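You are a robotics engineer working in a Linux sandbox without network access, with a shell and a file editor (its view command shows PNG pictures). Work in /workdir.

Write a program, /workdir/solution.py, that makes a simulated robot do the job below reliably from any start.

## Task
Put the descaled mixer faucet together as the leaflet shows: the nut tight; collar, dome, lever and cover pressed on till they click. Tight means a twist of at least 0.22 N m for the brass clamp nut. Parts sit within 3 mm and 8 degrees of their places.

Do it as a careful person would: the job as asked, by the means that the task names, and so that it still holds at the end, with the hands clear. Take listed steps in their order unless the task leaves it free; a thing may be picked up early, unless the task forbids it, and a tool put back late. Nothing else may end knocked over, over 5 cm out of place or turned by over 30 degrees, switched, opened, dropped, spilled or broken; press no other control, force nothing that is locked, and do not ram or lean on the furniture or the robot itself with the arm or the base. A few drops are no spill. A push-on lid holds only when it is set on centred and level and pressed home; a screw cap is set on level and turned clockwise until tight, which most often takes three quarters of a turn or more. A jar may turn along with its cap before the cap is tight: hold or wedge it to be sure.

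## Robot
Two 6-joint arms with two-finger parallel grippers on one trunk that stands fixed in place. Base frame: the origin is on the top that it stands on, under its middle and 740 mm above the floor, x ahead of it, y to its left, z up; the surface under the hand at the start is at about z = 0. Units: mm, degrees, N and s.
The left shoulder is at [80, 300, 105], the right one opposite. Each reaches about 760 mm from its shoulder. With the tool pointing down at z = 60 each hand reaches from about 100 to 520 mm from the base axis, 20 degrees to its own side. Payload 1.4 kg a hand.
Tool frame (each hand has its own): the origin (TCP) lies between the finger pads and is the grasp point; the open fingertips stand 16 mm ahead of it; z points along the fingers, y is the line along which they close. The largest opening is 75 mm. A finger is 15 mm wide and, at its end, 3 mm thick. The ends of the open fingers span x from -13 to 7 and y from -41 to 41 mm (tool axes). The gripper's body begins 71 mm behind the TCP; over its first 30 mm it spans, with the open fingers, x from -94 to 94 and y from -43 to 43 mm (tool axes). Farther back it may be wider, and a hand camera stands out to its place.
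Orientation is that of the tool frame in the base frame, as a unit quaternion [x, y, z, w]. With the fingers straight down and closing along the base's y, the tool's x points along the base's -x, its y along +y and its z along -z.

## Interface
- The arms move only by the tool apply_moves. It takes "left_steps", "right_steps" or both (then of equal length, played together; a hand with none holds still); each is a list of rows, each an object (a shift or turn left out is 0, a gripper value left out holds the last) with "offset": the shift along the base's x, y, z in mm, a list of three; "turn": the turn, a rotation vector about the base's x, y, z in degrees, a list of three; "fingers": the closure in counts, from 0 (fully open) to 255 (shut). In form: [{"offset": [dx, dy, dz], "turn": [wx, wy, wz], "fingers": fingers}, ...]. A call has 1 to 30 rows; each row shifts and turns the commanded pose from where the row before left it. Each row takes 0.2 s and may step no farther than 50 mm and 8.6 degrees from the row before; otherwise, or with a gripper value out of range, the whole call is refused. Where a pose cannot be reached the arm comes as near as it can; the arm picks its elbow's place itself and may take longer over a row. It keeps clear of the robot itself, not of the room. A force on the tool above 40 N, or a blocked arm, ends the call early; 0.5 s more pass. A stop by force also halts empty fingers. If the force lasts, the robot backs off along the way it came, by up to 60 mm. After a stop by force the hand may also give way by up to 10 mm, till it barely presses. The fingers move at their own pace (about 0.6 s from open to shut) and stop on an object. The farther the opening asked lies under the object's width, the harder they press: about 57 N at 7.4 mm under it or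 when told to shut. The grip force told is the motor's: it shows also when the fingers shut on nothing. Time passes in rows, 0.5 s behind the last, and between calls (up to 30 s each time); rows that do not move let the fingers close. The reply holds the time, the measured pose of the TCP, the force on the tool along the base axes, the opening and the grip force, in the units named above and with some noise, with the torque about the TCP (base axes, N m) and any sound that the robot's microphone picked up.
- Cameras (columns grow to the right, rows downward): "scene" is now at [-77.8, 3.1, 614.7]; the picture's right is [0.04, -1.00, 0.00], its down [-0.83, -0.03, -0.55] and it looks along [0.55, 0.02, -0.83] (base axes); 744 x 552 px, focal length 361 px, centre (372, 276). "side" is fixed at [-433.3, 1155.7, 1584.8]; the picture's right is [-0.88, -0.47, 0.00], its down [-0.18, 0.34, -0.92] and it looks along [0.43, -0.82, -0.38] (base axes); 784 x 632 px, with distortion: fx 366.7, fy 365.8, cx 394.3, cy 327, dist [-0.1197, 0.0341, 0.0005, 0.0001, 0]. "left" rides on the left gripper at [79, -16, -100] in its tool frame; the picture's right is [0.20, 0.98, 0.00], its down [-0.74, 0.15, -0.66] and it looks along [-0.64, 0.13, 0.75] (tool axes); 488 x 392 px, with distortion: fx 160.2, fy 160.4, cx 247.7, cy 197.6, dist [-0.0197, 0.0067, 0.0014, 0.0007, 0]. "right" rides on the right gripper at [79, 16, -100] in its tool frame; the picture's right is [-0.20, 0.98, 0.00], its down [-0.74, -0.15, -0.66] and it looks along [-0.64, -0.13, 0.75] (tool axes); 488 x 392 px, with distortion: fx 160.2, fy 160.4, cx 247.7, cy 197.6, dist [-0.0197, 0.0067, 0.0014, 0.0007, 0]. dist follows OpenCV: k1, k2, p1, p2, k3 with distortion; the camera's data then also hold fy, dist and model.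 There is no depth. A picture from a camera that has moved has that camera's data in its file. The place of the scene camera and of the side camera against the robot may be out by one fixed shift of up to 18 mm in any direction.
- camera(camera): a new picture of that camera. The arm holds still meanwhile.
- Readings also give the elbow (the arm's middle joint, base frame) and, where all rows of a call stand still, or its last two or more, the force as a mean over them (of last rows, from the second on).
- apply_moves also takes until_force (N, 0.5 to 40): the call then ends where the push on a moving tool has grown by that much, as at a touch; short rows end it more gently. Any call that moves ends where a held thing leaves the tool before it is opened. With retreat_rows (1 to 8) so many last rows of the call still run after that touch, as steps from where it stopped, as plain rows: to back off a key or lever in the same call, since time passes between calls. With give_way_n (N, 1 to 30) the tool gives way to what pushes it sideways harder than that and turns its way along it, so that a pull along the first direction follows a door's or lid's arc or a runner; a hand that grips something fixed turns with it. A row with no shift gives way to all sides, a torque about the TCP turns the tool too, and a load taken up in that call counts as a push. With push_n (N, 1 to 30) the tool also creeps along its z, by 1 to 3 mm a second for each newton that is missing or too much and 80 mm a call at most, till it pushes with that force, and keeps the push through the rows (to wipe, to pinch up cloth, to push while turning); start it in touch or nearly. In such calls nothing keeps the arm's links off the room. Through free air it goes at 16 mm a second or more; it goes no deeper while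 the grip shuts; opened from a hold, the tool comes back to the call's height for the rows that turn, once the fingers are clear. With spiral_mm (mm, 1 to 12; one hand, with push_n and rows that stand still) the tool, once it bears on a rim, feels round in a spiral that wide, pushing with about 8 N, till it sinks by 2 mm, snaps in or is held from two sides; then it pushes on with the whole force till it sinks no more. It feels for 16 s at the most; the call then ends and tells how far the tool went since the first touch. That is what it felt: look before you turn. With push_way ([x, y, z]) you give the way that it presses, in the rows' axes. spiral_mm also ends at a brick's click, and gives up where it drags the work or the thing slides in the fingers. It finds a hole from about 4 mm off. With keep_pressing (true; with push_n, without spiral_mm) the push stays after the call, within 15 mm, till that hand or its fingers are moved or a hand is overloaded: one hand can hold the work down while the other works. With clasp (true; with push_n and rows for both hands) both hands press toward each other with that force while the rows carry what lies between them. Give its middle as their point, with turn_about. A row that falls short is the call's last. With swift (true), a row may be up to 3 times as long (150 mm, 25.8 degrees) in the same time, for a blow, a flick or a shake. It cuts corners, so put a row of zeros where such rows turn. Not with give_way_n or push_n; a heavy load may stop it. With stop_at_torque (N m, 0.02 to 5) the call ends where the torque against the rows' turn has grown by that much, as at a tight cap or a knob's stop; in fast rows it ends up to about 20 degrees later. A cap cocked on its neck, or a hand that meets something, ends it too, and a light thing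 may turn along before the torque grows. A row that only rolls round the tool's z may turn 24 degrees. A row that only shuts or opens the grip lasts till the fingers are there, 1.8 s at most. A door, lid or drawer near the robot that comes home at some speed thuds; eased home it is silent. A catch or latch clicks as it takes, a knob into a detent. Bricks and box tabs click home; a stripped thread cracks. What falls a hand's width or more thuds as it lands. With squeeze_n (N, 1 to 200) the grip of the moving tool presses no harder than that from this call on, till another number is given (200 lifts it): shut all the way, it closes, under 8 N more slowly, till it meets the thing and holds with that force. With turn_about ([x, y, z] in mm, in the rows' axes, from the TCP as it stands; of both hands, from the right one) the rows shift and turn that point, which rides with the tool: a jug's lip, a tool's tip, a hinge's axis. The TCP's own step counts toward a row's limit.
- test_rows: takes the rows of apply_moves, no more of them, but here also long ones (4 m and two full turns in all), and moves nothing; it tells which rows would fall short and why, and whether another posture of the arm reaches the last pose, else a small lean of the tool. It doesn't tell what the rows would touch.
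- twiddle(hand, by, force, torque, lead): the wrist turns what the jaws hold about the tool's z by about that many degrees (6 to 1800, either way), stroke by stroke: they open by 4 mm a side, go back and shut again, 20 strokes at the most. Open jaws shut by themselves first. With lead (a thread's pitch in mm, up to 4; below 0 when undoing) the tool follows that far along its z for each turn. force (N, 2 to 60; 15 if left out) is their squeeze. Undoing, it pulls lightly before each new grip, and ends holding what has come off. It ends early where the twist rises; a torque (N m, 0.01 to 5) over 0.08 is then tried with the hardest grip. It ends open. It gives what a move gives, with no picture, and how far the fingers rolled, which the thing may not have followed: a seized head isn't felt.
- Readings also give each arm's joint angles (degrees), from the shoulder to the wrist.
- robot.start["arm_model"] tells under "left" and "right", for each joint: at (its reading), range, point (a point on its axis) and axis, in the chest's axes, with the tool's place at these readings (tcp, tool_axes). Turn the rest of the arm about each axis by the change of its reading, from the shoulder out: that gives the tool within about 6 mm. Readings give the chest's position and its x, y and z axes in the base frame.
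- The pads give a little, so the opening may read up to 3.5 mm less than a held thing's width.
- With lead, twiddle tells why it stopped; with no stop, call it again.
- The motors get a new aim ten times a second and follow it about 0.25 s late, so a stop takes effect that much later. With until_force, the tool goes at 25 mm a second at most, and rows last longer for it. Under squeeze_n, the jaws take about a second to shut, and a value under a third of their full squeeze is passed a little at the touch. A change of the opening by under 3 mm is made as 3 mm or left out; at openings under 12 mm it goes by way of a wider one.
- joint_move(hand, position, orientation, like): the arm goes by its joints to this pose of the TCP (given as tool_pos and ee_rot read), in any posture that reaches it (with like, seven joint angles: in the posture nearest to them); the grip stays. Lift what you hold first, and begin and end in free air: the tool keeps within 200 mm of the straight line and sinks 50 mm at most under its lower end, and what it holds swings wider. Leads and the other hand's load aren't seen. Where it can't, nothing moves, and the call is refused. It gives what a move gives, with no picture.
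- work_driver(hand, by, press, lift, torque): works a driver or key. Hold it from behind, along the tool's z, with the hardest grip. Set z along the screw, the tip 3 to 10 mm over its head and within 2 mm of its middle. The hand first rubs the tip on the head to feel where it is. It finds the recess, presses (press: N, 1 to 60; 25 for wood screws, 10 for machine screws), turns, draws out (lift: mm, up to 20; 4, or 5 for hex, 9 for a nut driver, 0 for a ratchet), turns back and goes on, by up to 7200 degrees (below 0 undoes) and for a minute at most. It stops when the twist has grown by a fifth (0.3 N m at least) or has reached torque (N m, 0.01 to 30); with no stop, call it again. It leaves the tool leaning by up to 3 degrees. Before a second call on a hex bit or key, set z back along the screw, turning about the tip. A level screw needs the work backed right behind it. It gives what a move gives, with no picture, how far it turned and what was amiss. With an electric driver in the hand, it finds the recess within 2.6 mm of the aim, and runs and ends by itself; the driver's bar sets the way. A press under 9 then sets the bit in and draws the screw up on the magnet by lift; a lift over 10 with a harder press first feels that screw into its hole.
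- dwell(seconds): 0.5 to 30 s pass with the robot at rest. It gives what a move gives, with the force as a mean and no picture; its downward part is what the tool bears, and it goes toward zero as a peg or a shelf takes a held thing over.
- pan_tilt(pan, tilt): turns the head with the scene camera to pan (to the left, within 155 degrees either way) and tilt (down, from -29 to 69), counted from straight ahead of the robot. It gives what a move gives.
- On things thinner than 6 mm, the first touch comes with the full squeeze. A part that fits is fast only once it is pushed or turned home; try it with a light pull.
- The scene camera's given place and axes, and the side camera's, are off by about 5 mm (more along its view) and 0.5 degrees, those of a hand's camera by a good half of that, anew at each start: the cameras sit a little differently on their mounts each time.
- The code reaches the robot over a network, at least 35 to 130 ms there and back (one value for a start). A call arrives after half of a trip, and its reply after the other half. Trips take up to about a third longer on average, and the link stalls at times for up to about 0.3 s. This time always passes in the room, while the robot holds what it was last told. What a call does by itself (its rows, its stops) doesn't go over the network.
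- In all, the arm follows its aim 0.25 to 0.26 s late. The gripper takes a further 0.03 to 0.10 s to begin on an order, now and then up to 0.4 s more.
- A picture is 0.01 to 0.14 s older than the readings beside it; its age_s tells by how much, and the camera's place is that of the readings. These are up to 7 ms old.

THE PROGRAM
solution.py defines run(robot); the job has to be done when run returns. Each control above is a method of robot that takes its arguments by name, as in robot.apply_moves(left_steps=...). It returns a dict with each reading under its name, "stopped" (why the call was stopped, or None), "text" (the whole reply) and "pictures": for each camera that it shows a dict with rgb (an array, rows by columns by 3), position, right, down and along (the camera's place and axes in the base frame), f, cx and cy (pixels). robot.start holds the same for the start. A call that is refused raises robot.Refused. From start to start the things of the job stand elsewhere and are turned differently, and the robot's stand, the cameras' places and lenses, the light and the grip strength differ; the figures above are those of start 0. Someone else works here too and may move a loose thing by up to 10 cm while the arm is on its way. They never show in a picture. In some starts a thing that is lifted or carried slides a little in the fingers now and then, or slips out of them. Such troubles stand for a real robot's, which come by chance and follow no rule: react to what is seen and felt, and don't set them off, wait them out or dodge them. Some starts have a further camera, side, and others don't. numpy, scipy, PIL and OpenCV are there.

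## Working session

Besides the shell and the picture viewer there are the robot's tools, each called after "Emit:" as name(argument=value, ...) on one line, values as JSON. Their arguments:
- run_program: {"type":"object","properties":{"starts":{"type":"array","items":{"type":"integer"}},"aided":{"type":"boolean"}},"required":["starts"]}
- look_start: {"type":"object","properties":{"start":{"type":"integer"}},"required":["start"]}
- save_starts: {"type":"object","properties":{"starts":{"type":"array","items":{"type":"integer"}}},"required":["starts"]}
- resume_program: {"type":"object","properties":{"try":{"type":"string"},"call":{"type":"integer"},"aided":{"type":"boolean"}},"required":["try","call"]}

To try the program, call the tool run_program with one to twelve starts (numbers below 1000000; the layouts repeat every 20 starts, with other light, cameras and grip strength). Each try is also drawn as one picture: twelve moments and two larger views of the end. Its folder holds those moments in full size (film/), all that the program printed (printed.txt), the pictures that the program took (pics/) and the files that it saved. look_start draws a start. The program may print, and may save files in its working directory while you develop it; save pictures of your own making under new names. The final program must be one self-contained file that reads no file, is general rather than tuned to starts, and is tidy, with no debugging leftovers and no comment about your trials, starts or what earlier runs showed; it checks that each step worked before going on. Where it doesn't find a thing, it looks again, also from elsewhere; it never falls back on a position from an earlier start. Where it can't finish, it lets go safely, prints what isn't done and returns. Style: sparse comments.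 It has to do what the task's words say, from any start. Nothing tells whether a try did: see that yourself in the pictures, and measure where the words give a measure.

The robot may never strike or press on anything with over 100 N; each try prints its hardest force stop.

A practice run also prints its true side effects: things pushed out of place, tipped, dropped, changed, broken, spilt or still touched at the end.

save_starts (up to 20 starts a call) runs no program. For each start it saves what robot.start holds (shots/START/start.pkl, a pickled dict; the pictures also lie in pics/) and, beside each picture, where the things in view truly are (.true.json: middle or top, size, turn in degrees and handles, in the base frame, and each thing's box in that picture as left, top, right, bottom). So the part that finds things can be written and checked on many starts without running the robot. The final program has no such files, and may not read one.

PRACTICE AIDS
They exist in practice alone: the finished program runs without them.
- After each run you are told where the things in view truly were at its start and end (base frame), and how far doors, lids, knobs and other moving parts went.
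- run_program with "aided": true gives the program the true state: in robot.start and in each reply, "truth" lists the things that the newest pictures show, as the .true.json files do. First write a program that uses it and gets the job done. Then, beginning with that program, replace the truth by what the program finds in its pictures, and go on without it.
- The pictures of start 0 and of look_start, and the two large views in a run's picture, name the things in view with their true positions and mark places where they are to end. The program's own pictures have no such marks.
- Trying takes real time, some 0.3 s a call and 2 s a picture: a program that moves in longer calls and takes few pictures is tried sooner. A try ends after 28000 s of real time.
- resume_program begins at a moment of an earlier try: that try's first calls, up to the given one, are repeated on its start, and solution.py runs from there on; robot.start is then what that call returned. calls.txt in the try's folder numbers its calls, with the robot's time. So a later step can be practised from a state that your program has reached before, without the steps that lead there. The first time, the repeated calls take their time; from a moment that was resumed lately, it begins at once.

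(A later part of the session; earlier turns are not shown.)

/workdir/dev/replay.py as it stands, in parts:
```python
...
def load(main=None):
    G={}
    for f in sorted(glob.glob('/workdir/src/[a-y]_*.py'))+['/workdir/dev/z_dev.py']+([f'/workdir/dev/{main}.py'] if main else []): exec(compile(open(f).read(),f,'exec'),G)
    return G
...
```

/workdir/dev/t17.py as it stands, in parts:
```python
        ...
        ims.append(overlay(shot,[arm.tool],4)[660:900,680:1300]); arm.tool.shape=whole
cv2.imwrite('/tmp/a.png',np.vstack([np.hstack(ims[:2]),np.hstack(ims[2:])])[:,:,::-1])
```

```bash
cd /workdir; cat > dev/t29.py <<'EOF'
import sys,pickle,numpy as np
np.set_printoptions(precision=1,suppress=True,linewidth=200)
st,calls=pickle.load(open(f'/workdir/runs/{sys.argv[1]}/calls.pkl','rb'))
for k in range(int(sys.argv[2]),int(sys.argv[3])):
    n,kw,r=calls[k]; s=[x[:-6] for x in kw if 'steps' in x]
    if n=='apply_moves':
        s=s[0]; rows=kw[s+'_steps']; d=np.sum([x.get('offset',[0,0,0]) for x in rows],0); w=np.sum([x.get('turn',[0,0,0]) for x in rows],0)
        print(k+1,s[0],len(rows),d,w,'->',np.array(r[s+'_tool_pos']),np.array(r[s+'_joint angles'])[[0,1,3,4,5,6]],np.array(r[s+'_ft_force']))
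    else: print(k+1,n,kw.get('camera',''))
EOF
python dev/t29.py 031_start259 757 784; python dev/t29.py 031_start259 795 818
```

```text
758 test_rows 
759 l 18 [  91.4 -179.8  153.9] [1.4 1.1 4.4] -> [ 313.8 -122.6  245.6] [57.9 24.2 55.4 56.6 87.8  3.9] [-4.5  9.6 -9. ]
760 camera left
761 camera right
762 l 5 [10.9 -1.5  0.3] [ 0.8 -1.3 -0.4] -> [ 320.5 -127.3  247.8] [57.7 26.9 50.7 58.6 88.   3.1] [-6.4  9.9 -8.7]
763 l 6 [ 1.9 -2.9  2. ] [-2.6 -1.7  0. ] -> [ 322.9 -130.4  233.7] [57.8 26.7 54.4 55.5 88.4  3.2] [ 4.4 -7.5  4.5]
764 l 5 [-7.5  0.1  4. ] [-1.1  1.2 -1.6] -> [ 321.2 -129.4  232.6] [57.7 26.  55.6 55.  88.   2.9] [ 6.2 -9.6  5.7]
765 l 5 [ 0.7  9.9 13.1] [ 0.5 -0.4  2.4] -> [ 321.1 -125.3  242.5] [57.6 25.2 54.8 55.9 88.2  3. ] [-1.   1.8 -6. ]
766 l 5 [ -1.  -18.6 -35.7] [ 1.3  2.6 -1.9] -> [ 319.3 -131.1  238. ] [58.  25.9 54.9 55.1 87.8  3. ] [ 0.9 -0.7  3.6]
767 l 5 [-0.9 21.8 15.4] [ 1.2 -0.9  2. ] -> [ 321.2 -125.9  234.9] [57.6 25.7 55.4 55.7 88.1  3. ] [ 5.9 -8.7  5.2]
768 camera left
769 camera right
770 l 4 [ 5.6 -8.9  5.8] [-2.6 -1.6  0. ] -> [ 322.3 -127.7  231.8] [57.6 25.6 56.4 54.6 88.2  3.1] [  6.8 -10.1   7.5]
771 l 4 [-8.4  3.  11.4] [-0.5  1.2 -1.4] -> [ 319.9 -125.5  240.7] [57.6 24.5 56.5 54.6 87.9  3.3] [ 2.5 -4.2  0.5]
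772 l 5 [  9.5  -3.2 -24.3] [ 3.6 -0.2  0.5] -> [ 321.2 -125.8  240.1] [57.6 24.9 56.  54.9 88.3  3.1] [-5.3  7.1 -5.7]
773 l 5 [ -7.2   1.5 -20.5] [ 2.   2.9 -1.2] -> [ 320.9 -126.7  230.9] [57.6 25.8 56.  55.3 88.1  3. ] [-1.2  0.   1.5]
774 l 5 [ 1.4 -3.9 31.4] [-5.4 -2.4  0.8] -> [ 321.1 -126.8  232.2] [57.6 25.6 56.2 55.1 87.8  3.1] [ 4.8 -8.2  4.4]
775 test_rows 
776 l 4 [ 1.2  0.8 -1.1] [ 0.5 -1.1  0.8] -> [ 320.6 -128.   229.7] [57.7 25.3 57.3 54.  88.1  3.2] [  6.5 -10.5   7.4]
777 l 5 [ 0.7  7.9 11.7] [ 0.5 -0.7 -0.4] -> [ 322.2 -126.7  233.8] [57.5 25.4 56.4 54.7 88.1  3. ] [-0.1 -0.1 -5.3]
778 l 4 [ -1.1  -7.1 -10.3] [-0.6  0.7  0.4] -> [ 319.9 -127.4  231.2] [57.8 25.2 57.1 54.3 88.1  3.1] [  7.2 -10.2   7.4]
779 l 4 [0.1 7.  9.8] [0.2 0.1 0.4] -> [ 321.7 -126.3  231.8] [57.5 25.2 57.  54.5 88.1  3.1] [ 0.1 -1.  -4.6]
780 l 4 [-3.2 -1.8  0.4] [-0.  -0.  -0.4] -> [ 320.  -126.6  232.4] [57.7 25.2 56.9 54.6 88.1  3.1] [-0.2  0.7 -5.6]
781 l 7 [  6.2  -3.3 -15.6] [-0.2 -0.1  0.4] -> [ 322.1 -126.9  229. ] [57.5 24.6 58.8 52.7 88.1  3.2] [  6.4 -10.6   7.4]
782 l 6 [-1.7 -1.4 -5.3] [ 0.4 -0.7 -1.1] -> [ 321.2 -127.8  229. ] [57.7 23.6 60.7 51.1 88.1  3.1] [ 6.7 -8.7  7.8]
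783 l 5 [-11.3  14.3 -55.6] [ 9.7  7.3 -0.1] -> [ 321.1 -127.3  226.1] [57.7 24.  60.5 51.5 88.3  2.9] [-5.   7.6  0.2]
784 l 5 [-14.8  23.3 -41.3] [ 9.4  5.7 -0.2] -> [ 320.5 -125.6  223.4] [57.8 24.2 60.4 52.1 88.5  2.7] [-1.4  1.9 14.9]
796 test_rows 
797 r 9 [-118.   108.5   52.6] [  5.8 -15.3  27.3] -> [ 183.6 -207.2  260. ] [ 45.1 -36.9  99.9  82.3 100.5  11.1] [ 2.8 -0.7 -3.8]
798 camera left
799 camera right
800 l 5 [-3.7 13.  10.6] [-1.2  0.1  0.7] -> [ 318.8 -124.6  235.3] [57.6 25.  56.4 55.4 87.9  3.5] [ 5.  -7.9  5.8]
801 l 4 [  7.   -9.2 -11.7] [ 1.2 -0.4 -0.8] -> [ 319.2 -127.5  241.1] [57.8 25.2 55.2 55.4 88.   3.4] [-5.   7.8 -5.1]
802 l 4 [ -1.7   2.3 -12.4] [ 1.6  1.  -0. ] -> [ 319.  -126.9  237.3] [57.7 25.2 55.9 55.2 87.8  3.4] [ 0.3 -1.7  5.2]
803 l 4 [0.1 9.1 2.5] [ 2.  -0.2  1.2] -> [ 318.9 -126.4  236.4] [57.8 25.2 56.1 55.2 88.2  3.3] [-1.2  1.6 -0.1]
804 l 4 [-4.  -2.6  0.8] [-0.7  1.  -1.2] -> [ 317.7 -125.   233.9] [57.8 25.4 55.7 56.1 87.9  3.3] [-6.2  9.6 -8.9]
805 camera left
806 camera right
807 l 4 [ 6.1  2.8 19.6] [-3.4 -3.7  1.2] -> [ 320.9 -126.5  233. ] [57.6 24.6 57.8 53.6 88.   3.3] [  6.2 -10.2   6.9]
808 l 4 [  0.4  -0.1 -21.8] [ 3.6  2.3 -0. ] -> [ 320.  -124.7  231.3] [57.6 24.8 57.6 54.4 88.1  3. ] [-6.1  9.6 -8.4]
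809 l 4 [-3.4 -4.3 33.6] [-6.  -1.5 -0.2] -> [ 320.4 -125.6  236.5] [57.5 24.7 56.9 54.4 87.7  3.1] [-2.5  0.2 -4.7]
810 l 4 [  3.    3.7 -11.1] [ 1.8 -0.   1.2] -> [ 321.7 -126.1  236.8] [57.5 24.6 57.1 54.  88.   3.2] [ 6.  -8.8  6.1]
811 l 4 [  4.7  -5.6 -26.6] [ 3.1  0.9 -0.8] -> [ 321.9 -126.5  234.2] [57.6 24.8 57.4 53.8 88.2  3. ] [ 1.  -2.4  4.9]
812 l 4 [-13.8  11.9  18.2] [-1.1  1.6 -0.2] -> [ 320.5 -125.   232.1] [57.5 24.6 57.9 54.  87.8  3. ] [ 5.4 -9.3  4.9]
813 test_rows 
814 l 4 [ 9.2 -6.5  5.7] [-2.  -2.4  1.1] -> [ 321.1 -125.7  233.1] [57.5 24.3 58.4 53.3 88.1  3.4] [ 5.7 -8.8  6. ]
815 l 7 [-2.4 -1.8 -6.9] [ 0.1 -0.  -1.9] -> [ 322.  -128.   228.8] [57.5 24.  60.1 51.4 87.9  3.2] [ 5.2 -7.8  6.3]
816 l 7 [ 3.4  1.7 -5.5] [ 0.5 -0.7  1. ] -> [ 323.3 -128.7  228.6] [57.5 23.2 61.9 49.5 88.   3.2] [  5.1 -10.6   7.8]
817 l 5 [-12.4  11.4 -56. ] [ 9.4  7.1 -0.2] -> [ 322.  -128.9  225.6] [57.7 23.6 61.6 50.1 88.2  3. ] [-5.7 10.3  1. ]
818 l 5 [-16.5  22.5 -42.8] [ 9.4  6.  -0.3] -> [ 321.5 -127.3  222.5] [57.7 23.8 61.6 50.6 88.4  2.9] [-4.1  5.5 12. ]
```

Emit:
run_program(starts=[273,274,275,276,277,278,279,280,281,282,283,284])

```text
start 273: the program ran to its end; ended at 315 s after 266 calls; force stops 0; side effects: none; picture: runs/032_start273/film.png
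truly, at the start (base frame, mm): faucet body middle [377.0, 14.0, 80.0], turned -111.0 degrees; white glide ring middle [447.0, -208.0, 15.0], turned -89.0 degrees; black seal ring middle [449.0, -348.0, 15.0], turned -89.0 degrees; swivel spout middle [370.0, 345.0, 39.0], turned -90.0 degrees; black seal ring middle [362.0, -210.0, 15.0], turned -89.0 degrees; white glide ring middle [364.0, -350.0, 15.0], turned -89.0 degrees; blue mixer cartridge middle [271.0, -287.0, 41.0], turned 1.0 degrees; chrome collar middle [275.0, -211.0, 10.0], turned -89.0 degrees; brass clamp nut middle [276.0, -361.0, 18.0], turned -89.0 degrees; chrome dome middle [451.0, 210.0, 21.0], turned -90.0 degrees; mixer lever middle [308.0, 255.0, 20.0], turned -90.0 degrees; grey screw cover middle [278.0, 192.0, 10.0], turned -90.0 degrees; orange tray middle [363.0, 280.0, 17.0], turned -90.0 degrees; yellow tray middle [363.0, -280.0, 6.0], turned -89.0 degrees; faucet leaflet middle [610.0, 306.0, 133.0], turned -90.0 degrees
truly, at the end (base frame, mm): faucet body middle [377.0, 14.0, 80.0], turned -111.0 degrees; white glide ring middle [447.0, -208.0, 15.0], turned -89.0 degrees; black seal ring middle [449.0, -348.0, 15.0], turned -89.0 degrees; swivel spout middle [370.0, 345.0, 39.0], turned -90.0 degrees; black seal ring middle [335.0, -208.0, 11.0], turned -69.0 degrees; white glide ring middle [377.0, 14.0, 78.0], turned -35.0 degrees; blue mixer cartridge middle [271.0, -287.0, 41.0], turned 1.0 degrees; chrome collar middle [275.0, -211.0, 10.0], turned -89.0 degrees; brass clamp nut middle [276.0, -361.0, 18.0], turned -89.0 degrees; chrome dome middle [451.0, 210.0, 21.0], turned -90.0 degrees; mixer lever middle [308.0, 255.0, 20.0], turned -90.0 degrees; grey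 screw cover middle [278.0, 192.0, 10.0], turned -90.0 degrees; orange tray middle [363.0, 280.0, 17.0], turned -90.0 degrees; yellow tray middle [363.0, -280.0, 6.0], turned -89.0 degrees; faucet leaflet middle [610.0, 306.0, 133.0], turned -90.0 degrees
Setback: the right hand lost what it held.
Setback: the grip missed the black seal ring.
Setback: the grip missed the black seal ring.
Setback: the grip missed the black seal ring.
Setback: the grip missed the black seal ring.
Setback: the grip missed the black seal ring.
Setback: the grip missed the black seal ring.
Setback: the grip missed the black seal ring.
Setback: the grip missed the black seal ring.
Stopped: the grip missed the black seal ring. Not done: black seal ring, spout, black seal ring, white glide ring, collar, cartridge, nut, dome, lever, cover.

start 274: the program ran to its end; ended at 1090 s after 705 calls; force stops 0; side effects: none; picture: runs/032_start274/film.png
truly, at the start (base frame, mm): faucet body middle [348.0, -3.0, 80.0], turned -107.0 degrees; white glide ring middle [456.0, -221.0, 15.0], turned -98.0 degrees; black seal ring middle [437.0, -360.0, 15.0], turned -98.0 degrees; swivel spout middle [374.0, 343.0, 39.0], turned -90.0 degrees; black seal ring middle [372.0, -209.0, 15.0], turned -98.0 degrees; white glide ring middle [352.0, -348.0, 15.0], turned -98.0 degrees; blue mixer cartridge middle [270.0, -272.0, 41.0], turned -8.0 degrees; chrome collar middle [286.0, -197.0, 10.0], turned -98.0 degrees; brass clamp nut middle [264.0, -346.0, 18.0], turned -98.0 degrees; chrome dome middle [454.0, 208.0, 21.0], turned -90.0 degrees; mixer lever middle [311.0, 253.0, 20.0], turned -90.0 degrees; grey screw cover middle [281.0, 190.0, 10.0], turned -90.0 degrees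; orange tray middle [366.0, 278.0, 17.0], turned -90.0 degrees; yellow tray middle [362.0, -279.0, 6.0], turned -98.0 degrees; faucet leaflet middle [618.0, 277.0, 133.0], turned -91.0 degrees; address label middle [340.0, 550.0, -225.0], turned -90.0 degrees
truly, at the end (base frame, mm): faucet body middle [348.0, -3.0, 80.0], turned -107.0 degrees; white glide ring middle [348.0, -4.0, 77.0], turned -64.0 degrees; black seal ring middle [348.0, -3.0, 128.0], turned -43.0 degrees; swivel spout middle [325.0, 64.0, 119.0], turned -161.0 degrees; black seal ring middle [348.0, -4.0, 82.0], turned -49.0 degrees; white glide ring middle [347.0, -3.0, 133.0], turned -43.0 degrees; blue mixer cartridge middle [346.0, -3.0, 163.0], turned -107.0 degrees; chrome collar middle [348.0, -3.0, 142.0], turned -96.0 degrees; brass clamp nut middle [348.0, -3.0, 163.0], turned -42.0 degrees; chrome dome middle [348.0, -3.0, 165.0], turned -125.0 degrees; mixer lever middle [316.0, 7.0, 199.0], turned -108.0 degrees; grey screw cover middle [347.0, -3.0, 215.0], turned -81.0 degrees; orange tray middle [366.0, 278.0, 17.0], turned -90.0 degrees; yellow tray middle [365.0, -278.0, 6.0], turned -98.0 degrees; faucet leaflet middle [618.0, 277.0, 133.0], turned -91.0 degrees
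The faucet is put together.

start 275: the program ran to its end; ended at 1025 s after 696 calls; force stops 0; side effects: none; picture: runs/032_start275/film.png
truly, at the start (base frame, mm): faucet body middle [368.0, -43.0, 80.0], turned -71.0 degrees; white glide ring middle [456.0, -279.0, 15.0], turned -99.0 degrees; black seal ring middle [434.0, -418.0, 15.0], turned -99.0 degrees; swivel spout middle [368.0, 291.0, 39.0], turned -89.0 degrees; black seal ring middle [372.0, -266.0, 15.0], turned -99.0 degrees; white glide ring middle [350.0, -404.0, 15.0], turned -99.0 degrees; blue mixer cartridge middle [269.0, -327.0, 41.0], turned -9.0 degrees; chrome collar middle [286.0, -252.0, 10.0], turned -99.0 degrees; brass clamp nut middle [261.0, -400.0, 18.0], turned -99.0 degrees; chrome dome middle [452.0, 158.0, 21.0], turned -89.0 degrees; mixer lever middle [308.0, 199.0, 20.0], turned -89.0 degrees; grey screw cover middle [280.0, 135.0, 10.0], turned -89.0 degrees; yellow tray middle [361.0, -335.0, 6.0], turned -99.0 degrees; orange tray middle [362.0, 226.0, 17.0], turned -89.0 degrees; faucet leaflet middle [630.0, 247.0, 133.0], turned -91.0 degrees; address label middle [340.0, 500.0, -225.0], turned -90.0 degrees
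truly, at the end (base frame, mm): faucet body middle [368.0, -43.0, 80.0], turned -71.0 degrees; white glide ring middle [369.0, -43.0, 77.0], turned -63.0 degrees; black seal ring middle [369.0, -43.0, 128.0], turned -36.0 degrees; swivel spout middle [311.0, -1.0, 119.0], turned -127.0 degrees; black seal ring middle [369.0, -43.0, 82.0], turned -58.0 degrees; white glide ring middle [368.0, -43.0, 133.0], turned -41.0 degrees; blue mixer cartridge middle [367.0, -44.0, 163.0], turned -71.0 degrees; chrome collar middle [368.0, -43.0, 142.0], turned -92.0 degrees; brass clamp nut middle [368.0, -43.0, 163.0], turned -49.0 degrees; chrome dome middle [368.0, -43.0, 165.0], turned -116.0 degrees; mixer lever middle [337.0, -54.0, 199.0], turned -71.0 degrees; grey screw cover middle [368.0, -43.0, 215.0], turned -80.0 degrees; yellow tray middle [362.0, -335.0, 6.0], turned -99.0 degrees; orange tray middle [362.0, 225.0, 17.0], turned -89.0 degrees; faucet leaflet middle [630.0, 247.0, 133.0], turned -91.0 degrees
Setback: the cover is not where it was.
The faucet is put together.

start 276: the program ran to its end; ended at 1089 s after 717 calls; force stops 0; side effects: none; picture: runs/032_start276/film.png
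truly, at the start (base frame, mm): faucet body middle [356.0, 11.0, 80.0], turned -81.0 degrees; white glide ring middle [443.0, -178.0, 15.0], turned -80.0 degrees; black seal ring middle [467.0, -316.0, 15.0], turned -80.0 degrees; swivel spout middle [370.0, 345.0, 39.0], turned -90.0 degrees; black seal ring middle [359.0, -193.0, 15.0], turned -80.0 degrees; white glide ring middle [383.0, -331.0, 15.0], turned -80.0 degrees; blue mixer cartridge middle [282.0, -283.0, 41.0], turned 10.0 degrees; chrome collar middle [274.0, -207.0, 10.0], turned -80.0 degrees; brass clamp nut middle [298.0, -355.0, 18.0], turned -80.0 degrees; chrome dome middle [451.0, 210.0, 21.0], turned -90.0 degrees; mixer lever middle [308.0, 255.0, 20.0], turned -90.0 degrees; grey screw cover middle [278.0, 192.0, 10.0], turned -90.0 degrees; orange tray middle [363.0, 280.0, 17.0], turned -90.0 degrees; yellow tray middle [371.0, -262.0, 6.0], turned -80.0 degrees; faucet leaflet middle [622.0, 287.0, 133.0], turned -93.0 degrees; address label middle [340.0, 550.0, -225.0], turned -90.0 degrees
truly, at the end (base frame, mm): faucet body middle [356.0, 11.0, 80.0], turned -81.0 degrees; white glide ring middle [356.0, 11.0, 77.0], turned -52.0 degrees; black seal ring middle [356.0, 10.0, 128.0], turned -21.0 degrees; swivel spout middle [307.0, 62.0, 119.0], turned -136.0 degrees; black seal ring middle [357.0, 10.0, 82.0], turned -43.0 degrees; white glide ring middle [356.0, 11.0, 133.0], turned -39.0 degrees; blue mixer cartridge middle [354.0, 10.0, 163.0], turned -82.0 degrees; chrome collar middle [356.0, 11.0, 142.0], turned -47.0 degrees; brass clamp nut middle [356.0, 11.0, 163.0], turned -36.0 degrees; chrome dome middle [356.0, 11.0, 165.0], turned -122.0 degrees; mixer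 lever middle [323.0, 5.0, 199.0], turned -81.0 degrees; grey screw cover middle [356.0, 10.0, 215.0], turned -58.0 degrees; orange tray middle [363.0, 280.0, 17.0], turned -90.0 degrees; yellow tray middle [371.0, -262.0, 6.0], turned -80.0 degrees; faucet leaflet middle [622.0, 287.0, 133.0], turned -93.0 degrees
The faucet is put together.

start 277: the program ran to its end; ended at 779 s after 618 calls; force stops 1, the hardest at 40 N; side effects: none; picture: runs/032_start277/film.png
truly, at the start (base frame, mm): faucet body middle [361.0, -31.0, 80.0], turned -84.0 degrees; white glide ring middle [451.0, -262.0, 15.0], turned -89.0 degrees; black seal ring middle [454.0, -402.0, 15.0], turned -89.0 degrees; swivel spout middle [370.0, 295.0, 39.0], turned -90.0 degrees; black seal ring middle [367.0, -264.0, 15.0], turned -89.0 degrees; white glide ring middle [369.0, -404.0, 15.0], turned -89.0 degrees; blue mixer cartridge middle [276.0, -342.0, 41.0], turned 1.0 degrees; chrome collar middle [280.0, -265.0, 10.0], turned -89.0 degrees; brass clamp nut middle [281.0, -415.0, 18.0], turned -89.0 degrees; chrome dome middle [451.0, 160.0, 21.0], turned -90.0 degrees; mixer lever middle [308.0, 205.0, 20.0], turned -90.0 degrees; grey screw cover middle [278.0, 142.0, 10.0], turned -90.0 degrees; yellow tray middle [368.0, -334.0, 6.0], turned -89.0 degrees; orange tray middle [363.0, 230.0, 17.0], turned -90.0 degrees; faucet leaflet middle [625.0, 219.0, 133.0], turned -91.0 degrees; label feeder middle [366.0, 500.0, -262.0], turned -90.0 degrees
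truly, at the end (base frame, mm): faucet body middle [361.0, -31.0, 80.0], turned -84.0 degrees; white glide ring middle [361.0, -31.0, 77.0], turned -46.0 degrees; black seal ring middle [361.0, -31.0, 128.0], turned -27.0 degrees; swivel spout middle [314.0, 22.0, 119.0], turned -139.0 degrees; black seal ring middle [361.0, -32.0, 82.0], turned -52.0 degrees; white glide ring middle [361.0, -31.0, 133.0], turned -40.0 degrees; blue mixer cartridge middle [276.0, -342.0, 41.0], turned 1.0 degrees; chrome collar middle [360.0, -31.0, 156.0], turned -58.0 degrees; brass clamp nut middle [281.0, -415.0, 18.0], turned -89.0 degrees; chrome dome middle [451.0, 160.0, 21.0], turned -90.0 degrees; mixer lever middle [308.0, 205.0, 20.0], turned -90.0 degrees; grey screw cover middle [278.0, 142.0, 10.0], turned -90.0 degrees; orange tray middle [363.0, 230.0, 17.0], turned -90.0 degrees; yellow tray middle [368.0, -334.0, 6.0], turned -89.0 degrees; faucet leaflet middle [625.0, 219.0, 133.0], turned -91.0 degrees
Setback: the grip missed the black seal ring.
Setback: the right hand lost what it held.
Setback: the collar does not seat.
Setback: the collar is not where it was.
Setback: the collar is not where it was.
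Setback: the collar is not where it was.
Setback: the collar is not where it was.
Setback: the collar is not where it was.
Setback: the collar is not where it was.
Setback: the collar is not where it was.
Stopped: the collar is not where it was. Not done: collar, cartridge, nut, dome, lever, cover.

start 278: the program ran to its end; ended at 1088 s after 760 calls; force stops 0; side effects: none; picture: runs/032_start278/film.png
truly, at the start (base frame, mm): faucet body middle [378.0, 5.0, 80.0], turned -103.0 degrees; white glide ring middle [454.0, -207.0, 15.0], turned -92.0 degrees; black seal ring middle [450.0, -347.0, 15.0], turned -92.0 degrees; swivel spout middle [370.0, 345.0, 39.0], turned -90.0 degrees; black seal ring middle [369.0, -205.0, 15.0], turned -92.0 degrees; white glide ring middle [365.0, -345.0, 15.0], turned -92.0 degrees; blue mixer cartridge middle [275.0, -278.0, 41.0], turned -2.0 degrees; chrome collar middle [282.0, -202.0, 10.0], turned -92.0 degrees; brass clamp nut middle [277.0, -352.0, 18.0], turned -92.0 degrees; chrome dome middle [451.0, 210.0, 21.0], turned -90.0 degrees; mixer lever middle [308.0, 255.0, 20.0], turned -90.0 degrees; grey screw cover middle [278.0, 192.0, 10.0], turned -90.0 degrees; orange tray middle [363.0, 280.0, 17.0], turned -90.0 degrees; yellow tray middle [367.0, -275.0, 6.0], turned -92.0 degrees; faucet leaflet middle [629.0, 288.0, 133.0], turned -91.0 degrees; address label middle [340.0, 550.0, -225.0], turned -90.0 degrees
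truly, at the end (base frame, mm): faucet body middle [378.0, 5.0, 80.0], turned -103.0 degrees; white glide ring middle [378.0, 5.0, 133.0], turned -62.0 degrees; black seal ring middle [378.0, 5.0, 128.0], turned -29.0 degrees; swivel spout middle [348.0, 69.0, 119.0], turned -155.0 degrees; black seal ring middle [378.0, 4.0, 82.0], turned -64.0 degrees; white glide ring middle [378.0, 4.0, 77.0], turned -41.0 degrees; blue mixer cartridge middle [377.0, 5.0, 163.0], turned -104.0 degrees; chrome collar middle [378.0, 5.0, 142.0], turned -52.0 degrees; brass clamp nut middle [378.0, 5.0, 163.0], turned -53.0 degrees; chrome dome middle [378.0, 5.0, 165.0], turned -121.0 degrees; mixer lever middle [346.0, 12.0, 199.0], turned -104.0 degrees; grey screw cover middle [378.0, 5.0, 215.0], turned -97.0 degrees; orange tray middle [363.0, 280.0, 17.0], turned -90.0 degrees; yellow tray middle [367.0, -275.0, 6.0], turned -92.0 degrees; faucet leaflet middle [629.0, 288.0, 133.0], turned -91.0 degrees
The faucet is put together.

start 279: the program ran to its end; ended at 1178 s after 764 calls; force stops 0; side effects: none; picture: runs/032_start279/film.png
truly, at the start (base frame, mm): faucet body middle [320.0, -138.0, 80.0], turned -85.0 degrees; white glide ring middle [416.0, -349.0, 15.0], turned -92.0 degrees; black seal ring middle [411.0, -489.0, 15.0], turned -92.0 degrees; swivel spout middle [320.0, 195.0, 39.0], turned -90.0 degrees; black seal ring middle [331.0, -346.0, 15.0], turned -92.0 degrees; white glide ring middle [327.0, -486.0, 15.0], turned -92.0 degrees; blue mixer cartridge middle [237.0, -419.0, 41.0], turned -2.0 degrees; chrome collar middle [244.0, -343.0, 10.0], turned -92.0 degrees; brass clamp nut middle [238.0, -493.0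, 18.0], turned -92.0 degrees; chrome dome middle [401.0, 60.0, 21.0], turned -90.0 degrees; mixer lever middle [258.0, 105.0, 20.0], turned -90.0 degrees; grey screw cover middle [228.0, 42.0, 10.0], turned -90.0 degrees; yellow tray middle [329.0, -416.0, 6.0], turned -92.0 degrees; orange tray middle [313.0, 130.0, 17.0], turned -90.0 degrees; faucet leaflet middle [573.0, 129.0, 133.0], turned -93.0 degrees
truly, at the end (base frame, mm): faucet body middle [320.0, -138.0, 80.0], turned -85.0 degrees; white glide ring middle [320.0, -138.0, 77.0], turned -55.0 degrees; black seal ring middle [320.0, -138.0, 128.0], turned -32.0 degrees; swivel spout middle [275.0, -83.0, 119.0], turned -141.0 degrees; black seal ring middle [320.0, -138.0, 82.0], turned -44.0 degrees; white glide ring middle [319.0, -138.0, 133.0], turned -13.0 degrees; blue mixer cartridge middle [318.0, -138.0, 163.0], turned -85.0 degrees; chrome collar middle [320.0, -138.0, 142.0], turned -26.0 degrees; brass clamp nut middle [320.0, -138.0, 163.0], turned -25.0 degrees; chrome dome middle [320.0, -138.0, 165.0], turned -115.0 degrees; mixer lever middle [286.0, -140.0, 199.0], turned -86.0 degrees; grey screw cover middle [319.0, -138.0, 215.0], turned -83.0 degrees; yellow tray middle [329.0, -416.0, 6.0], turned -92.0 degrees; orange tray middle [313.0, 130.0, 17.0], turned -90.0 degrees; faucet leaflet middle [573.0, 129.0, 133.0], turned -93.0 degrees
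Setback: the white glide ring slid in the grip.
Setback: the cover slid in the grip.
The faucet is put together.

start 280: the program ran to its end; ended at 1099 s after 766 calls; force stops 0; side effects: none; picture: runs/032_start280/film.png
truly, at the start (base frame, mm): faucet body middle [335.0, 11.0, 80.0], turned -115.0 degrees; white glide ring middle [446.0, -201.0, 15.0], turned -92.0 degrees; black seal ring middle [440.0, -341.0, 15.0], turned -92.0 degrees; swivel spout middle [370.0, 345.0, 39.0], turned -90.0 degrees; black seal ring middle [361.0, -197.0, 15.0], turned -92.0 degrees; white glide ring middle [355.0, -337.0, 15.0], turned -92.0 degrees; blue mixer cartridge middle [266.0, -269.0, 41.0], turned -2.0 degrees; chrome collar middle [274.0, -193.0, 10.0], turned -92.0 degrees; brass clamp nut middle [267.0, -343.0, 18.0], turned -92.0 degrees; chrome dome middle [451.0, 210.0, 21.0], turned -90.0 degrees; mixer lever middle [308.0, 255.0, 20.0], turned -90.0 degrees; grey screw cover middle [278.0, 192.0, 10.0], turned -90.0 degrees; orange tray middle [363.0, 280.0, 17.0], turned -90.0 degrees; yellow tray middle [358.0, -267.0, 6.0], turned -92.0 degrees; faucet leaflet middle [623.0, 303.0, 133.0], turned -92.0 degrees
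truly, at the end (base frame, mm): faucet body middle [335.0, 11.0, 80.0], turned -115.0 degrees; white glide ring middle [335.0, 11.0, 133.0], turned -59.0 degrees; black seal ring middle [335.0, 11.0, 128.0], turned -39.0 degrees; swivel spout middle [323.0, 81.0, 119.0], turned -170.0 degrees; black seal ring middle [335.0, 10.0, 82.0], turned -57.0 degrees; white glide ring middle [335.0, 10.0, 77.0], turned -35.0 degrees; blue mixer cartridge middle [334.0, 12.0, 163.0], turned -114.0 degrees; chrome collar middle [335.0, 11.0, 142.0], turned -81.0 degrees; brass clamp nut middle [335.0, 11.0, 163.0], turned -34.0 degrees; chrome dome middle [335.0, 11.0, 165.0], turned -124.0 degrees; mixer lever middle [305.0, 25.0, 199.0], turned -116.0 degrees; grey screw cover middle [335.0, 11.0, 215.0], turned -90.0 degrees; yellow tray middle [359.0, -267.0, 6.0], turned -92.0 degrees; orange tray middle [363.0, 280.0, 17.0], turned -90.0 degrees; faucet leaflet middle [623.0, 303.0, 133.0], turned -92.0 degrees
The faucet is put together.

start 281: the program ran to its end; ended at 1404 s after 1006 calls; force stops 0; side effects: none; picture: runs/032_start281/film.png
truly, at the start (base frame, mm): faucet body middle [387.0, -27.0, 80.0], turned -80.0 degrees; white glide ring middle [438.0, -251.0, 15.0], turned -84.0 degrees; black seal ring middle [453.0, -390.0, 15.0], turned -84.0 degrees; swivel spout middle [370.0, 295.0, 39.0], turned -90.0 degrees; black seal ring middle [353.0, -261.0, 15.0], turned -84.0 degrees; white glide ring middle [369.0, -400.0, 15.0], turned -84.0 degrees; blue mixer cartridge middle [270.0, -347.0, 41.0], turned 6.0 degrees; chrome collar middle [267.0, -270.0, 10.0], turned -84.0 degrees; brass clamp nut middle [282.0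, -419.0, 18.0], turned -84.0 degrees; chrome dome middle [451.0, 160.0, 21.0], turned -90.0 degrees; mixer lever middle [308.0, 205.0, 20.0], turned -90.0 degrees; yellow tray middle [361.0, -330.0, 6.0], turned -84.0 degrees; orange tray middle [363.0, 230.0, 17.0], turned -90.0 degrees; faucet leaflet middle [620.0, 235.0, 133.0], turned -89.0 degrees; label feeder middle [366.0, 500.0, -262.0], turned -90.0 degrees
truly, at the end (base frame, mm): faucet body middle [387.0, -27.0, 80.0], turned -80.0 degrees; white glide ring middle [386.0, -27.0, 77.0], turned -52.0 degrees; black seal ring middle [387.0, -27.0, 128.0], turned -29.0 degrees; swivel spout middle [336.0, 24.0, 119.0], turned -135.0 degrees; black seal ring middle [386.0, -27.0, 82.0], turned -49.0 degrees; white glide ring middle [386.0, -26.0, 133.0], turned -47.0 degrees; blue mixer cartridge middle [385.0, -27.0, 163.0], turned -80.0 degrees; chrome collar middle [387.0, -27.0, 142.0], turned -43.0 degrees; brass clamp nut middle [387.0, -27.0, 163.0], turned -34.0 degrees; chrome dome middle [387.0, -27.0, 165.0], turned -115.0 degrees; mixer lever middle [354.0, -32.0, 199.0], turned -80.0 degrees; grey screw cover middle [387.0, -27.0, 215.0], turned -70.0 degrees; yellow tray middle [361.0, -330.0, 6.0], turned -84.0 degrees; orange tray middle [363.0, 230.0, 17.0], turned -90.0 degrees; faucet leaflet middle [620.0, 235.0, 133.0], turned -89.0 degrees
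Setback: the lever does not go on.
The faucet is put together.

start 282: the program ran to its end; ended at 1140 s after 773 calls; force stops 0; side effects: none; picture: runs/032_start282/film.png
truly, at the start (base frame, mm): faucet body middle [400.0, -20.0, 80.0], turned -78.0 degrees; white glide ring middle [478.0, -253.0, 15.0], turned -96.0 degrees; black seal ring middle [464.0, -392.0, 15.0], turned -96.0 degrees; swivel spout middle [370.0, 295.0, 39.0], turned -90.0 degrees; black seal ring middle [393.0, -244.0, 15.0], turned -96.0 degrees; white glide ring middle [379.0, -384.0, 15.0], turned -96.0 degrees; blue mixer cartridge middle [294.0, -311.0, 41.0], turned -6.0 degrees; chrome collar middle [307.0, -236.0, 10.0], turned -96.0 degrees; brass clamp nut middle [291.0, -385.0, 18.0], turned -96.0 degrees; chrome dome middle [451.0, 160.0, 21.0], turned -90.0 degrees; mixer lever middle [308.0, 205.0, 20.0], turned -90.0 degrees; grey screw cover middle [278.0, 142.0, 10.0], turned -90.0 degrees; yellow tray middle [386.0, -314.0, 6.0], turned -96.0 degrees; orange tray middle [363.0, 230.0, 17.0], turned -90.0 degrees; faucet leaflet middle [630.0, 236.0, 133.0], turned -89.0 degrees
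truly, at the end (base frame, mm): faucet body middle [400.0, -20.0, 80.0], turned -78.0 degrees; white glide ring middle [401.0, -20.0, 77.0], turned -64.0 degrees; black seal ring middle [400.0, -20.0, 128.0], turned -38.0 degrees; swivel spout middle [348.0, 28.0, 119.0], turned -133.0 degrees; black seal ring middle [400.0, -21.0, 82.0], turned -51.0 degrees; white glide ring middle [400.0, -20.0, 133.0], turned -43.0 degrees; blue mixer cartridge middle [399.0, -21.0, 163.0], turned -78.0 degrees; chrome collar middle [400.0, -20.0, 142.0], turned -61.0 degrees; brass clamp nut middle [400.0, -20.0, 163.0], turned -53.0 degrees; chrome dome middle [400.0, -20.0, 165.0], turned -107.0 degrees; mixer lever middle [368.0, -27.0, 199.0], turned -78.0 degrees; grey screw cover middle [400.0, -20.0, 215.0], turned -79.0 degrees; yellow tray middle [387.0, -314.0, 6.0], turned -96.0 degrees; orange tray middle [363.0, 230.0, 17.0], turned -90.0 degrees; faucet leaflet middle [630.0, 236.0, 133.0], turned -89.0 degrees
The faucet is put together.

start 283: the program ran to its end; ended at 1382 s after 928 calls; force stops 1, the hardest at 40 N; side effects: none; picture: runs/032_start283/film.png
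truly, at the start (base frame, mm): faucet body middle [302.0, -145.0, 80.0], turned -95.0 degrees; white glide ring middle [400.0, -333.0, 15.0], turned -79.0 degrees; black seal ring middle [428.0, -470.0, 15.0], turned -79.0 degrees; swivel spout middle [320.0, 195.0, 39.0], turned -90.0 degrees; black seal ring middle [317.0, -350.0, 15.0], turned -79.0 degrees; white glide ring middle [344.0, -487.0, 15.0], turned -79.0 degrees; blue mixer cartridge middle [242.0, -443.0, 41.0], turned 11.0 degrees; chrome collar middle [231.0, -367.0, 10.0], turned -79.0 degrees; brass clamp nut middle [260.0, -515.0, 18.0], turned -79.0 degrees; chrome dome middle [401.0, 60.0, 21.0], turned -90.0 degrees; mixer lever middle [258.0, 105.0, 20.0], turned -90.0 degrees; grey screw cover middle [228.0, 42.0, 10.0], turned -90.0 degrees; yellow tray middle [330.0, -419.0, 6.0], turned -79.0 degrees; orange tray middle [313.0, 130.0, 17.0], turned -90.0 degrees; faucet leaflet middle [565.0, 114.0, 133.0], turned -90.0 degrees; label feeder middle [316.0, 400.0, -262.0], turned -90.0 degrees
truly, at the end (base frame, mm): faucet body middle [302.0, -145.0, 80.0], turned -95.0 degrees; white glide ring middle [302.0, -145.0, 133.0], turned -52.0 degrees; black seal ring middle [302.0, -145.0, 128.0], turned -9.0 degrees; swivel spout middle [266.0, -84.0, 119.0], turned -150.0 degrees; black seal ring middle [303.0, -145.0, 82.0], turned -36.0 degrees; white glide ring middle [302.0, -146.0, 77.0], turned -14.0 degrees; blue mixer cartridge middle [301.0, -146.0, 163.0], turned -96.0 degrees; chrome collar middle [302.0, -145.0, 142.0], turned -6.0 degrees; brass clamp nut middle [302.0, -145.0, 163.0], turned -14.0 degrees; chrome dome middle [302.0, -145.0, 165.0], turned -117.0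 degrees; mixer lever middle [269.0, -144.0, 199.0], turned -94.0 degrees; grey screw cover middle [302.0, -146.0, 215.0], turned -83.0 degrees; yellow tray middle [330.0, -419.0, 6.0], turned -79.0 degrees; orange tray middle [313.0, 130.0, 17.0], turned -90.0 degrees; faucet leaflet middle [565.0, 114.0, 133.0], turned -90.0 degrees
Setback: the grip missed the black seal ring.
Setback: the black seal ring is not where it was.
Setback: the right hand lost what it held.
Setback: the left hand met something.
The faucet is put together.

start 284: the program ran to its end; ended at 1057 s after 713 calls; force stops 0; side effects: none; picture: runs/032_start284/film.png
truly, at the start (base frame, mm): faucet body middle [357.0, -53.0, 80.0], turned -82.0 degrees; white glide ring middle [447.0, -252.0, 15.0], turned -90.0 degrees; black seal ring middle [448.0, -392.0, 15.0], turned -90.0 degrees; swivel spout middle [370.0, 295.0, 39.0], turned -90.0 degrees; black seal ring middle [362.0, -252.0, 15.0], turned -90.0 degrees; white glide ring middle [363.0, -392.0, 15.0], turned -90.0 degrees; blue mixer cartridge middle [270.0, -329.0, 41.0], turned 0.0 degrees; chrome collar middle [275.0, -253.0, 10.0], turned -90.0 degrees; brass clamp nut middle [275.0, -403.0, 18.0], turned -90.0 degrees; chrome dome middle [451.0, 160.0, 21.0], turned -90.0 degrees; mixer lever middle [308.0, 205.0, 20.0], turned -90.0 degrees; grey screw cover middle [278.0, 142.0, 10.0], turned -90.0 degrees; yellow tray middle [362.0, -322.0, 6.0], turned -90.0 degrees; orange tray middle [363.0, 230.0, 17.0], turned -90.0 degrees; faucet leaflet middle [618.0, 268.0, 133.0], turned -92.0 degrees; address label middle [340.0, 500.0, -225.0], turned -90.0 degrees
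truly, at the end (base frame, mm): faucet body middle [357.0, -53.0, 80.0], turned -82.0 degrees; white glide ring middle [357.0, -54.0, 77.0], turned -57.0 degrees; black seal ring middle [357.0, -54.0, 128.0], turned -30.0 degrees; swivel spout middle [309.0, -1.0, 119.0], turned -137.0 degrees; black seal ring middle [357.0, -54.0, 82.0], turned -52.0 degrees; white glide ring middle [356.0, -54.0, 133.0], turned -43.0 degrees; blue mixer cartridge middle [355.0, -53.0, 163.0], turned -82.0 degrees; chrome collar middle [357.0, -53.0, 142.0], turned -50.0 degrees; brass clamp nut middle [357.0, -53.0, 163.0], turned -40.0 degrees; chrome dome middle [357.0, -53.0, 165.0], turned -117.0 degrees; mixer lever middle [324.0, -58.0, 199.0], turned -81.0 degrees; grey screw cover middle [356.0, -53.0, 215.0], turned -59.0 degrees; yellow tray middle [362.0, -322.0, 6.0], turned -90.0 degrees; orange tray middle [363.0, 230.0, 17.0], turned -90.0 degrees; faucet leaflet middle [618.0, 268.0, 133.0], turned -92.0 degrees
The faucet is put together.
```

View /workdir/runs/032_start273/film.png

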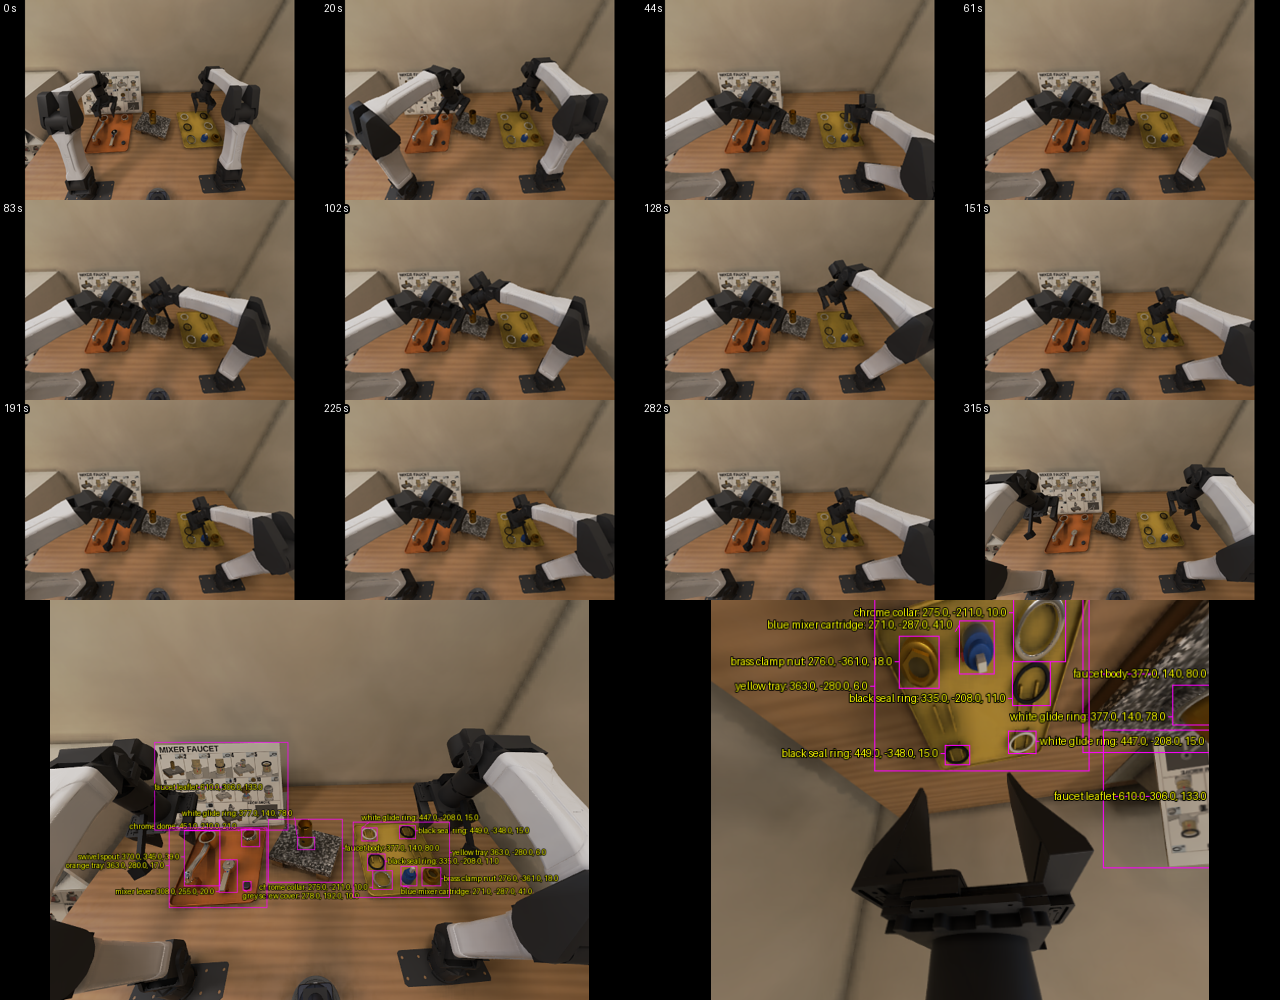

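```bash
cd /workdir; cp solution.py old/solution_032.py; cp -r src old/src_032; ls runs/032_start273/pics | tr '\n' ' ' | sed 's/[0-9a-z_]*\.json//g' | cut -c1-1500; echo; cat runs/032_start273/pics/010_*.json | cut -c1-600
```

```text
 000_left.png  000_right.png  000_scene.png  000_side.png  002_right.png  004_left.png  009_right.png  013_right.png  018_left.png  022_right.png  027_right.png  031_left.png  036_left.png  041_left.png  045_left.png  054_right.png  057_right.png  064_right.png  068_right.png  069_left.png  074_right.png  075_left.png  090_right.png  092_left.png  105_right.png  106_left.png  111_right.png  114_right.png  121_right.png  132_right.png  136_right.png  140_right.png  156_right.png  160_right.png  165_right.png  177_right.png  182_right.png  185_right.png  196_right.png  200_right.png  205_right.png  216_right.png  220_right.png  224_right.png  239_right.png  243_right.png  246_right.png  260_right.png  265_right.png  268_right.png  279_right.png  283_right.png  287_right.png 
cat: 'runs/032_start273/pics/010_*.json': No such file or directory
```

```bash
cd /workdir; cat > dev/p.py <<'EOF'
"""p.py RUN [-c cols] [-s scale] [-k x,y,w,h] n...: contact sheet of the plain hand pictures (turned upright)."""
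import sys,glob,cv2,numpy as np
a=sys.argv[1:]; run=a[0]; sc=1; cols=4; ims=[]; i=1; crop=(114,130,260,230)
while i<len(a):
    if a[i] in('-s','-c','-r','-k'):
        v=a[i+1]
        if a[i]=='-s': sc=float(v)
        if a[i]=='-c': cols=int(v)
        if a[i]=='-r': run=v
        if a[i]=='-k': crop=[int(x) for x in v.split(',')]
        i+=2; continue
    f=glob.glob(f'/workdir/runs/{run}/pics/{int(a[i]):03d}_*.png')[0]; x,y,w,h=crop
    c=cv2.resize(cv2.imread(f)[::-1,::-1][y:y+h,x:x+w],None,fx=sc,fy=sc,interpolation=cv2.INTER_CUBIC); cv2.putText(c,f.split('/')[-1][:5],(3,14),0,.5,(0,0,255),1); ims.append(c); i+=1
h=max(i.shape[0] for i in ims);w=max(i.shape[1] for i in ims); out=np.zeros((h*-(-len(ims)//cols),w*min(cols,len(ims)),3),np.uint8)
for k,i in enumerate(ims): out[k//cols*h:k//cols*h+i.shape[0],k%cols*w:k%cols*w+i.shape[1]]=i
cv2.imwrite('/tmp/a.png',out)
EOF
python dev/p.py 032_start273 -s 1.3 111 114 121 132 136 140 160 165; cp /tmp/a.png /tmp/b.png; ls runs/032_start277/pics | grep png | tr '\n' ' ' | sed 's/\.png//g; s/_right/r/g; s/_left/l/g'; sed -n 108,124p runs/032_start273/calls.txt | tr '\n' ';'
```

```text
000l 000r 000_scene 000_side 002r 004l 009r 013r 018l 022r 027r 032l 036l 045r 048r 055r 059r 060l 062r 063l 079r 080l 082r 083l 096r 097l 102r 107r 113r 117r 118l 124r 125l 144r 145l 153l 158l 164l 168l 169r 176l 177r 192l 193r 207l 208r 212l 213r 228l 229r 233r 236r 251r 256r 259r 266r 269r 270l 274r 275l 289r 290l 294r 297r 305r 308r 309l 311r 312l 320r 321l 327r 328l 332r 336r 345r 356r 357l 379r 380l 400r 401l 425r 426l 447r 451r 455l 459r 466l 474l 478l 485r 492r 497r 504l 511l 518l 523l 527l 531l 535l 539l 543l 547l 551l 556l 560l 564l 568l 572l 576l 580r 588l 595l 599l 603l 607l 611l 615l 623r 630r 634r 638r 642r 646r 650r 654l 662r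 108 127.9 s test_rows;109 128.0 s test_rows;110 129.6 s apply_moves;111 129.7 s camera;112 131.1 s test_rows;113 131.2 s test_rows;114 133.2 s apply_moves;115 133.3 s camera;116 135.1 s apply_moves;117 137.5 s apply_moves;118 137.6 s camera;119 138.8 s apply_moves;120 140.4 s apply_moves;121 141.9 s apply_moves;122 143.3 s apply_moves;123 144.7 s apply_moves;124 146.1 s apply_moves;
```

View /tmp/b.png

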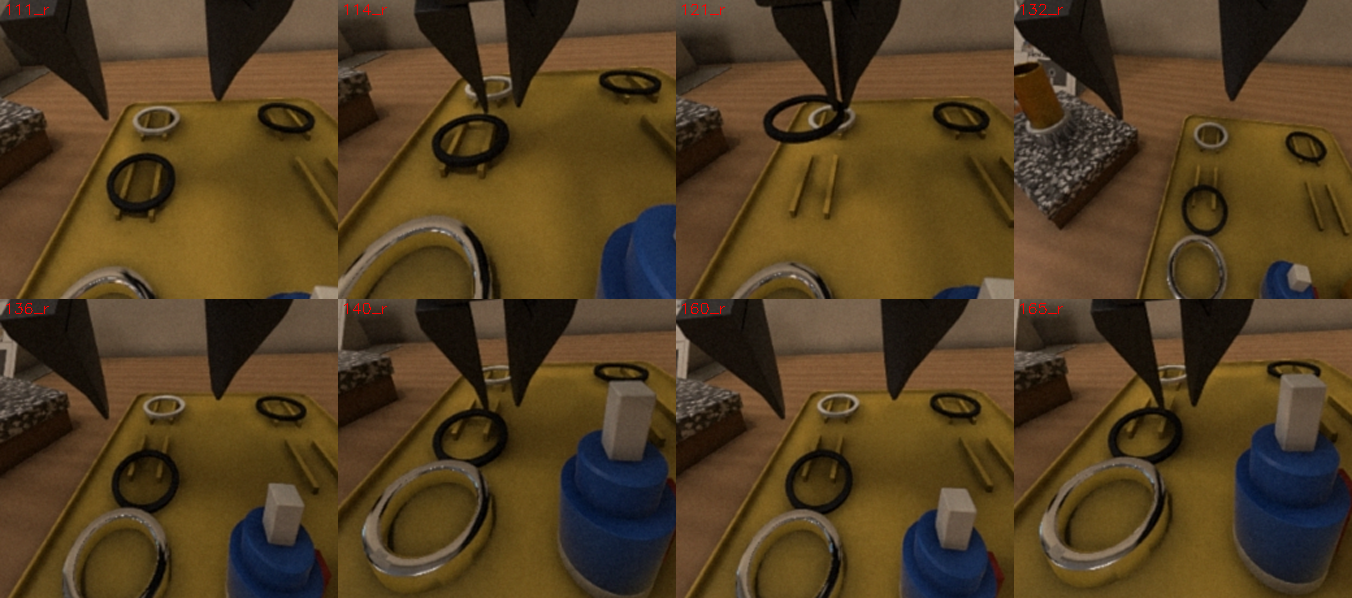

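```bash
cd /workdir; python dev/p.py 032_start277 -s 1.3 332 336 345 356 357 379 380 400 401 425 426 447 451 455 459 466
```

```text
(no output)
```

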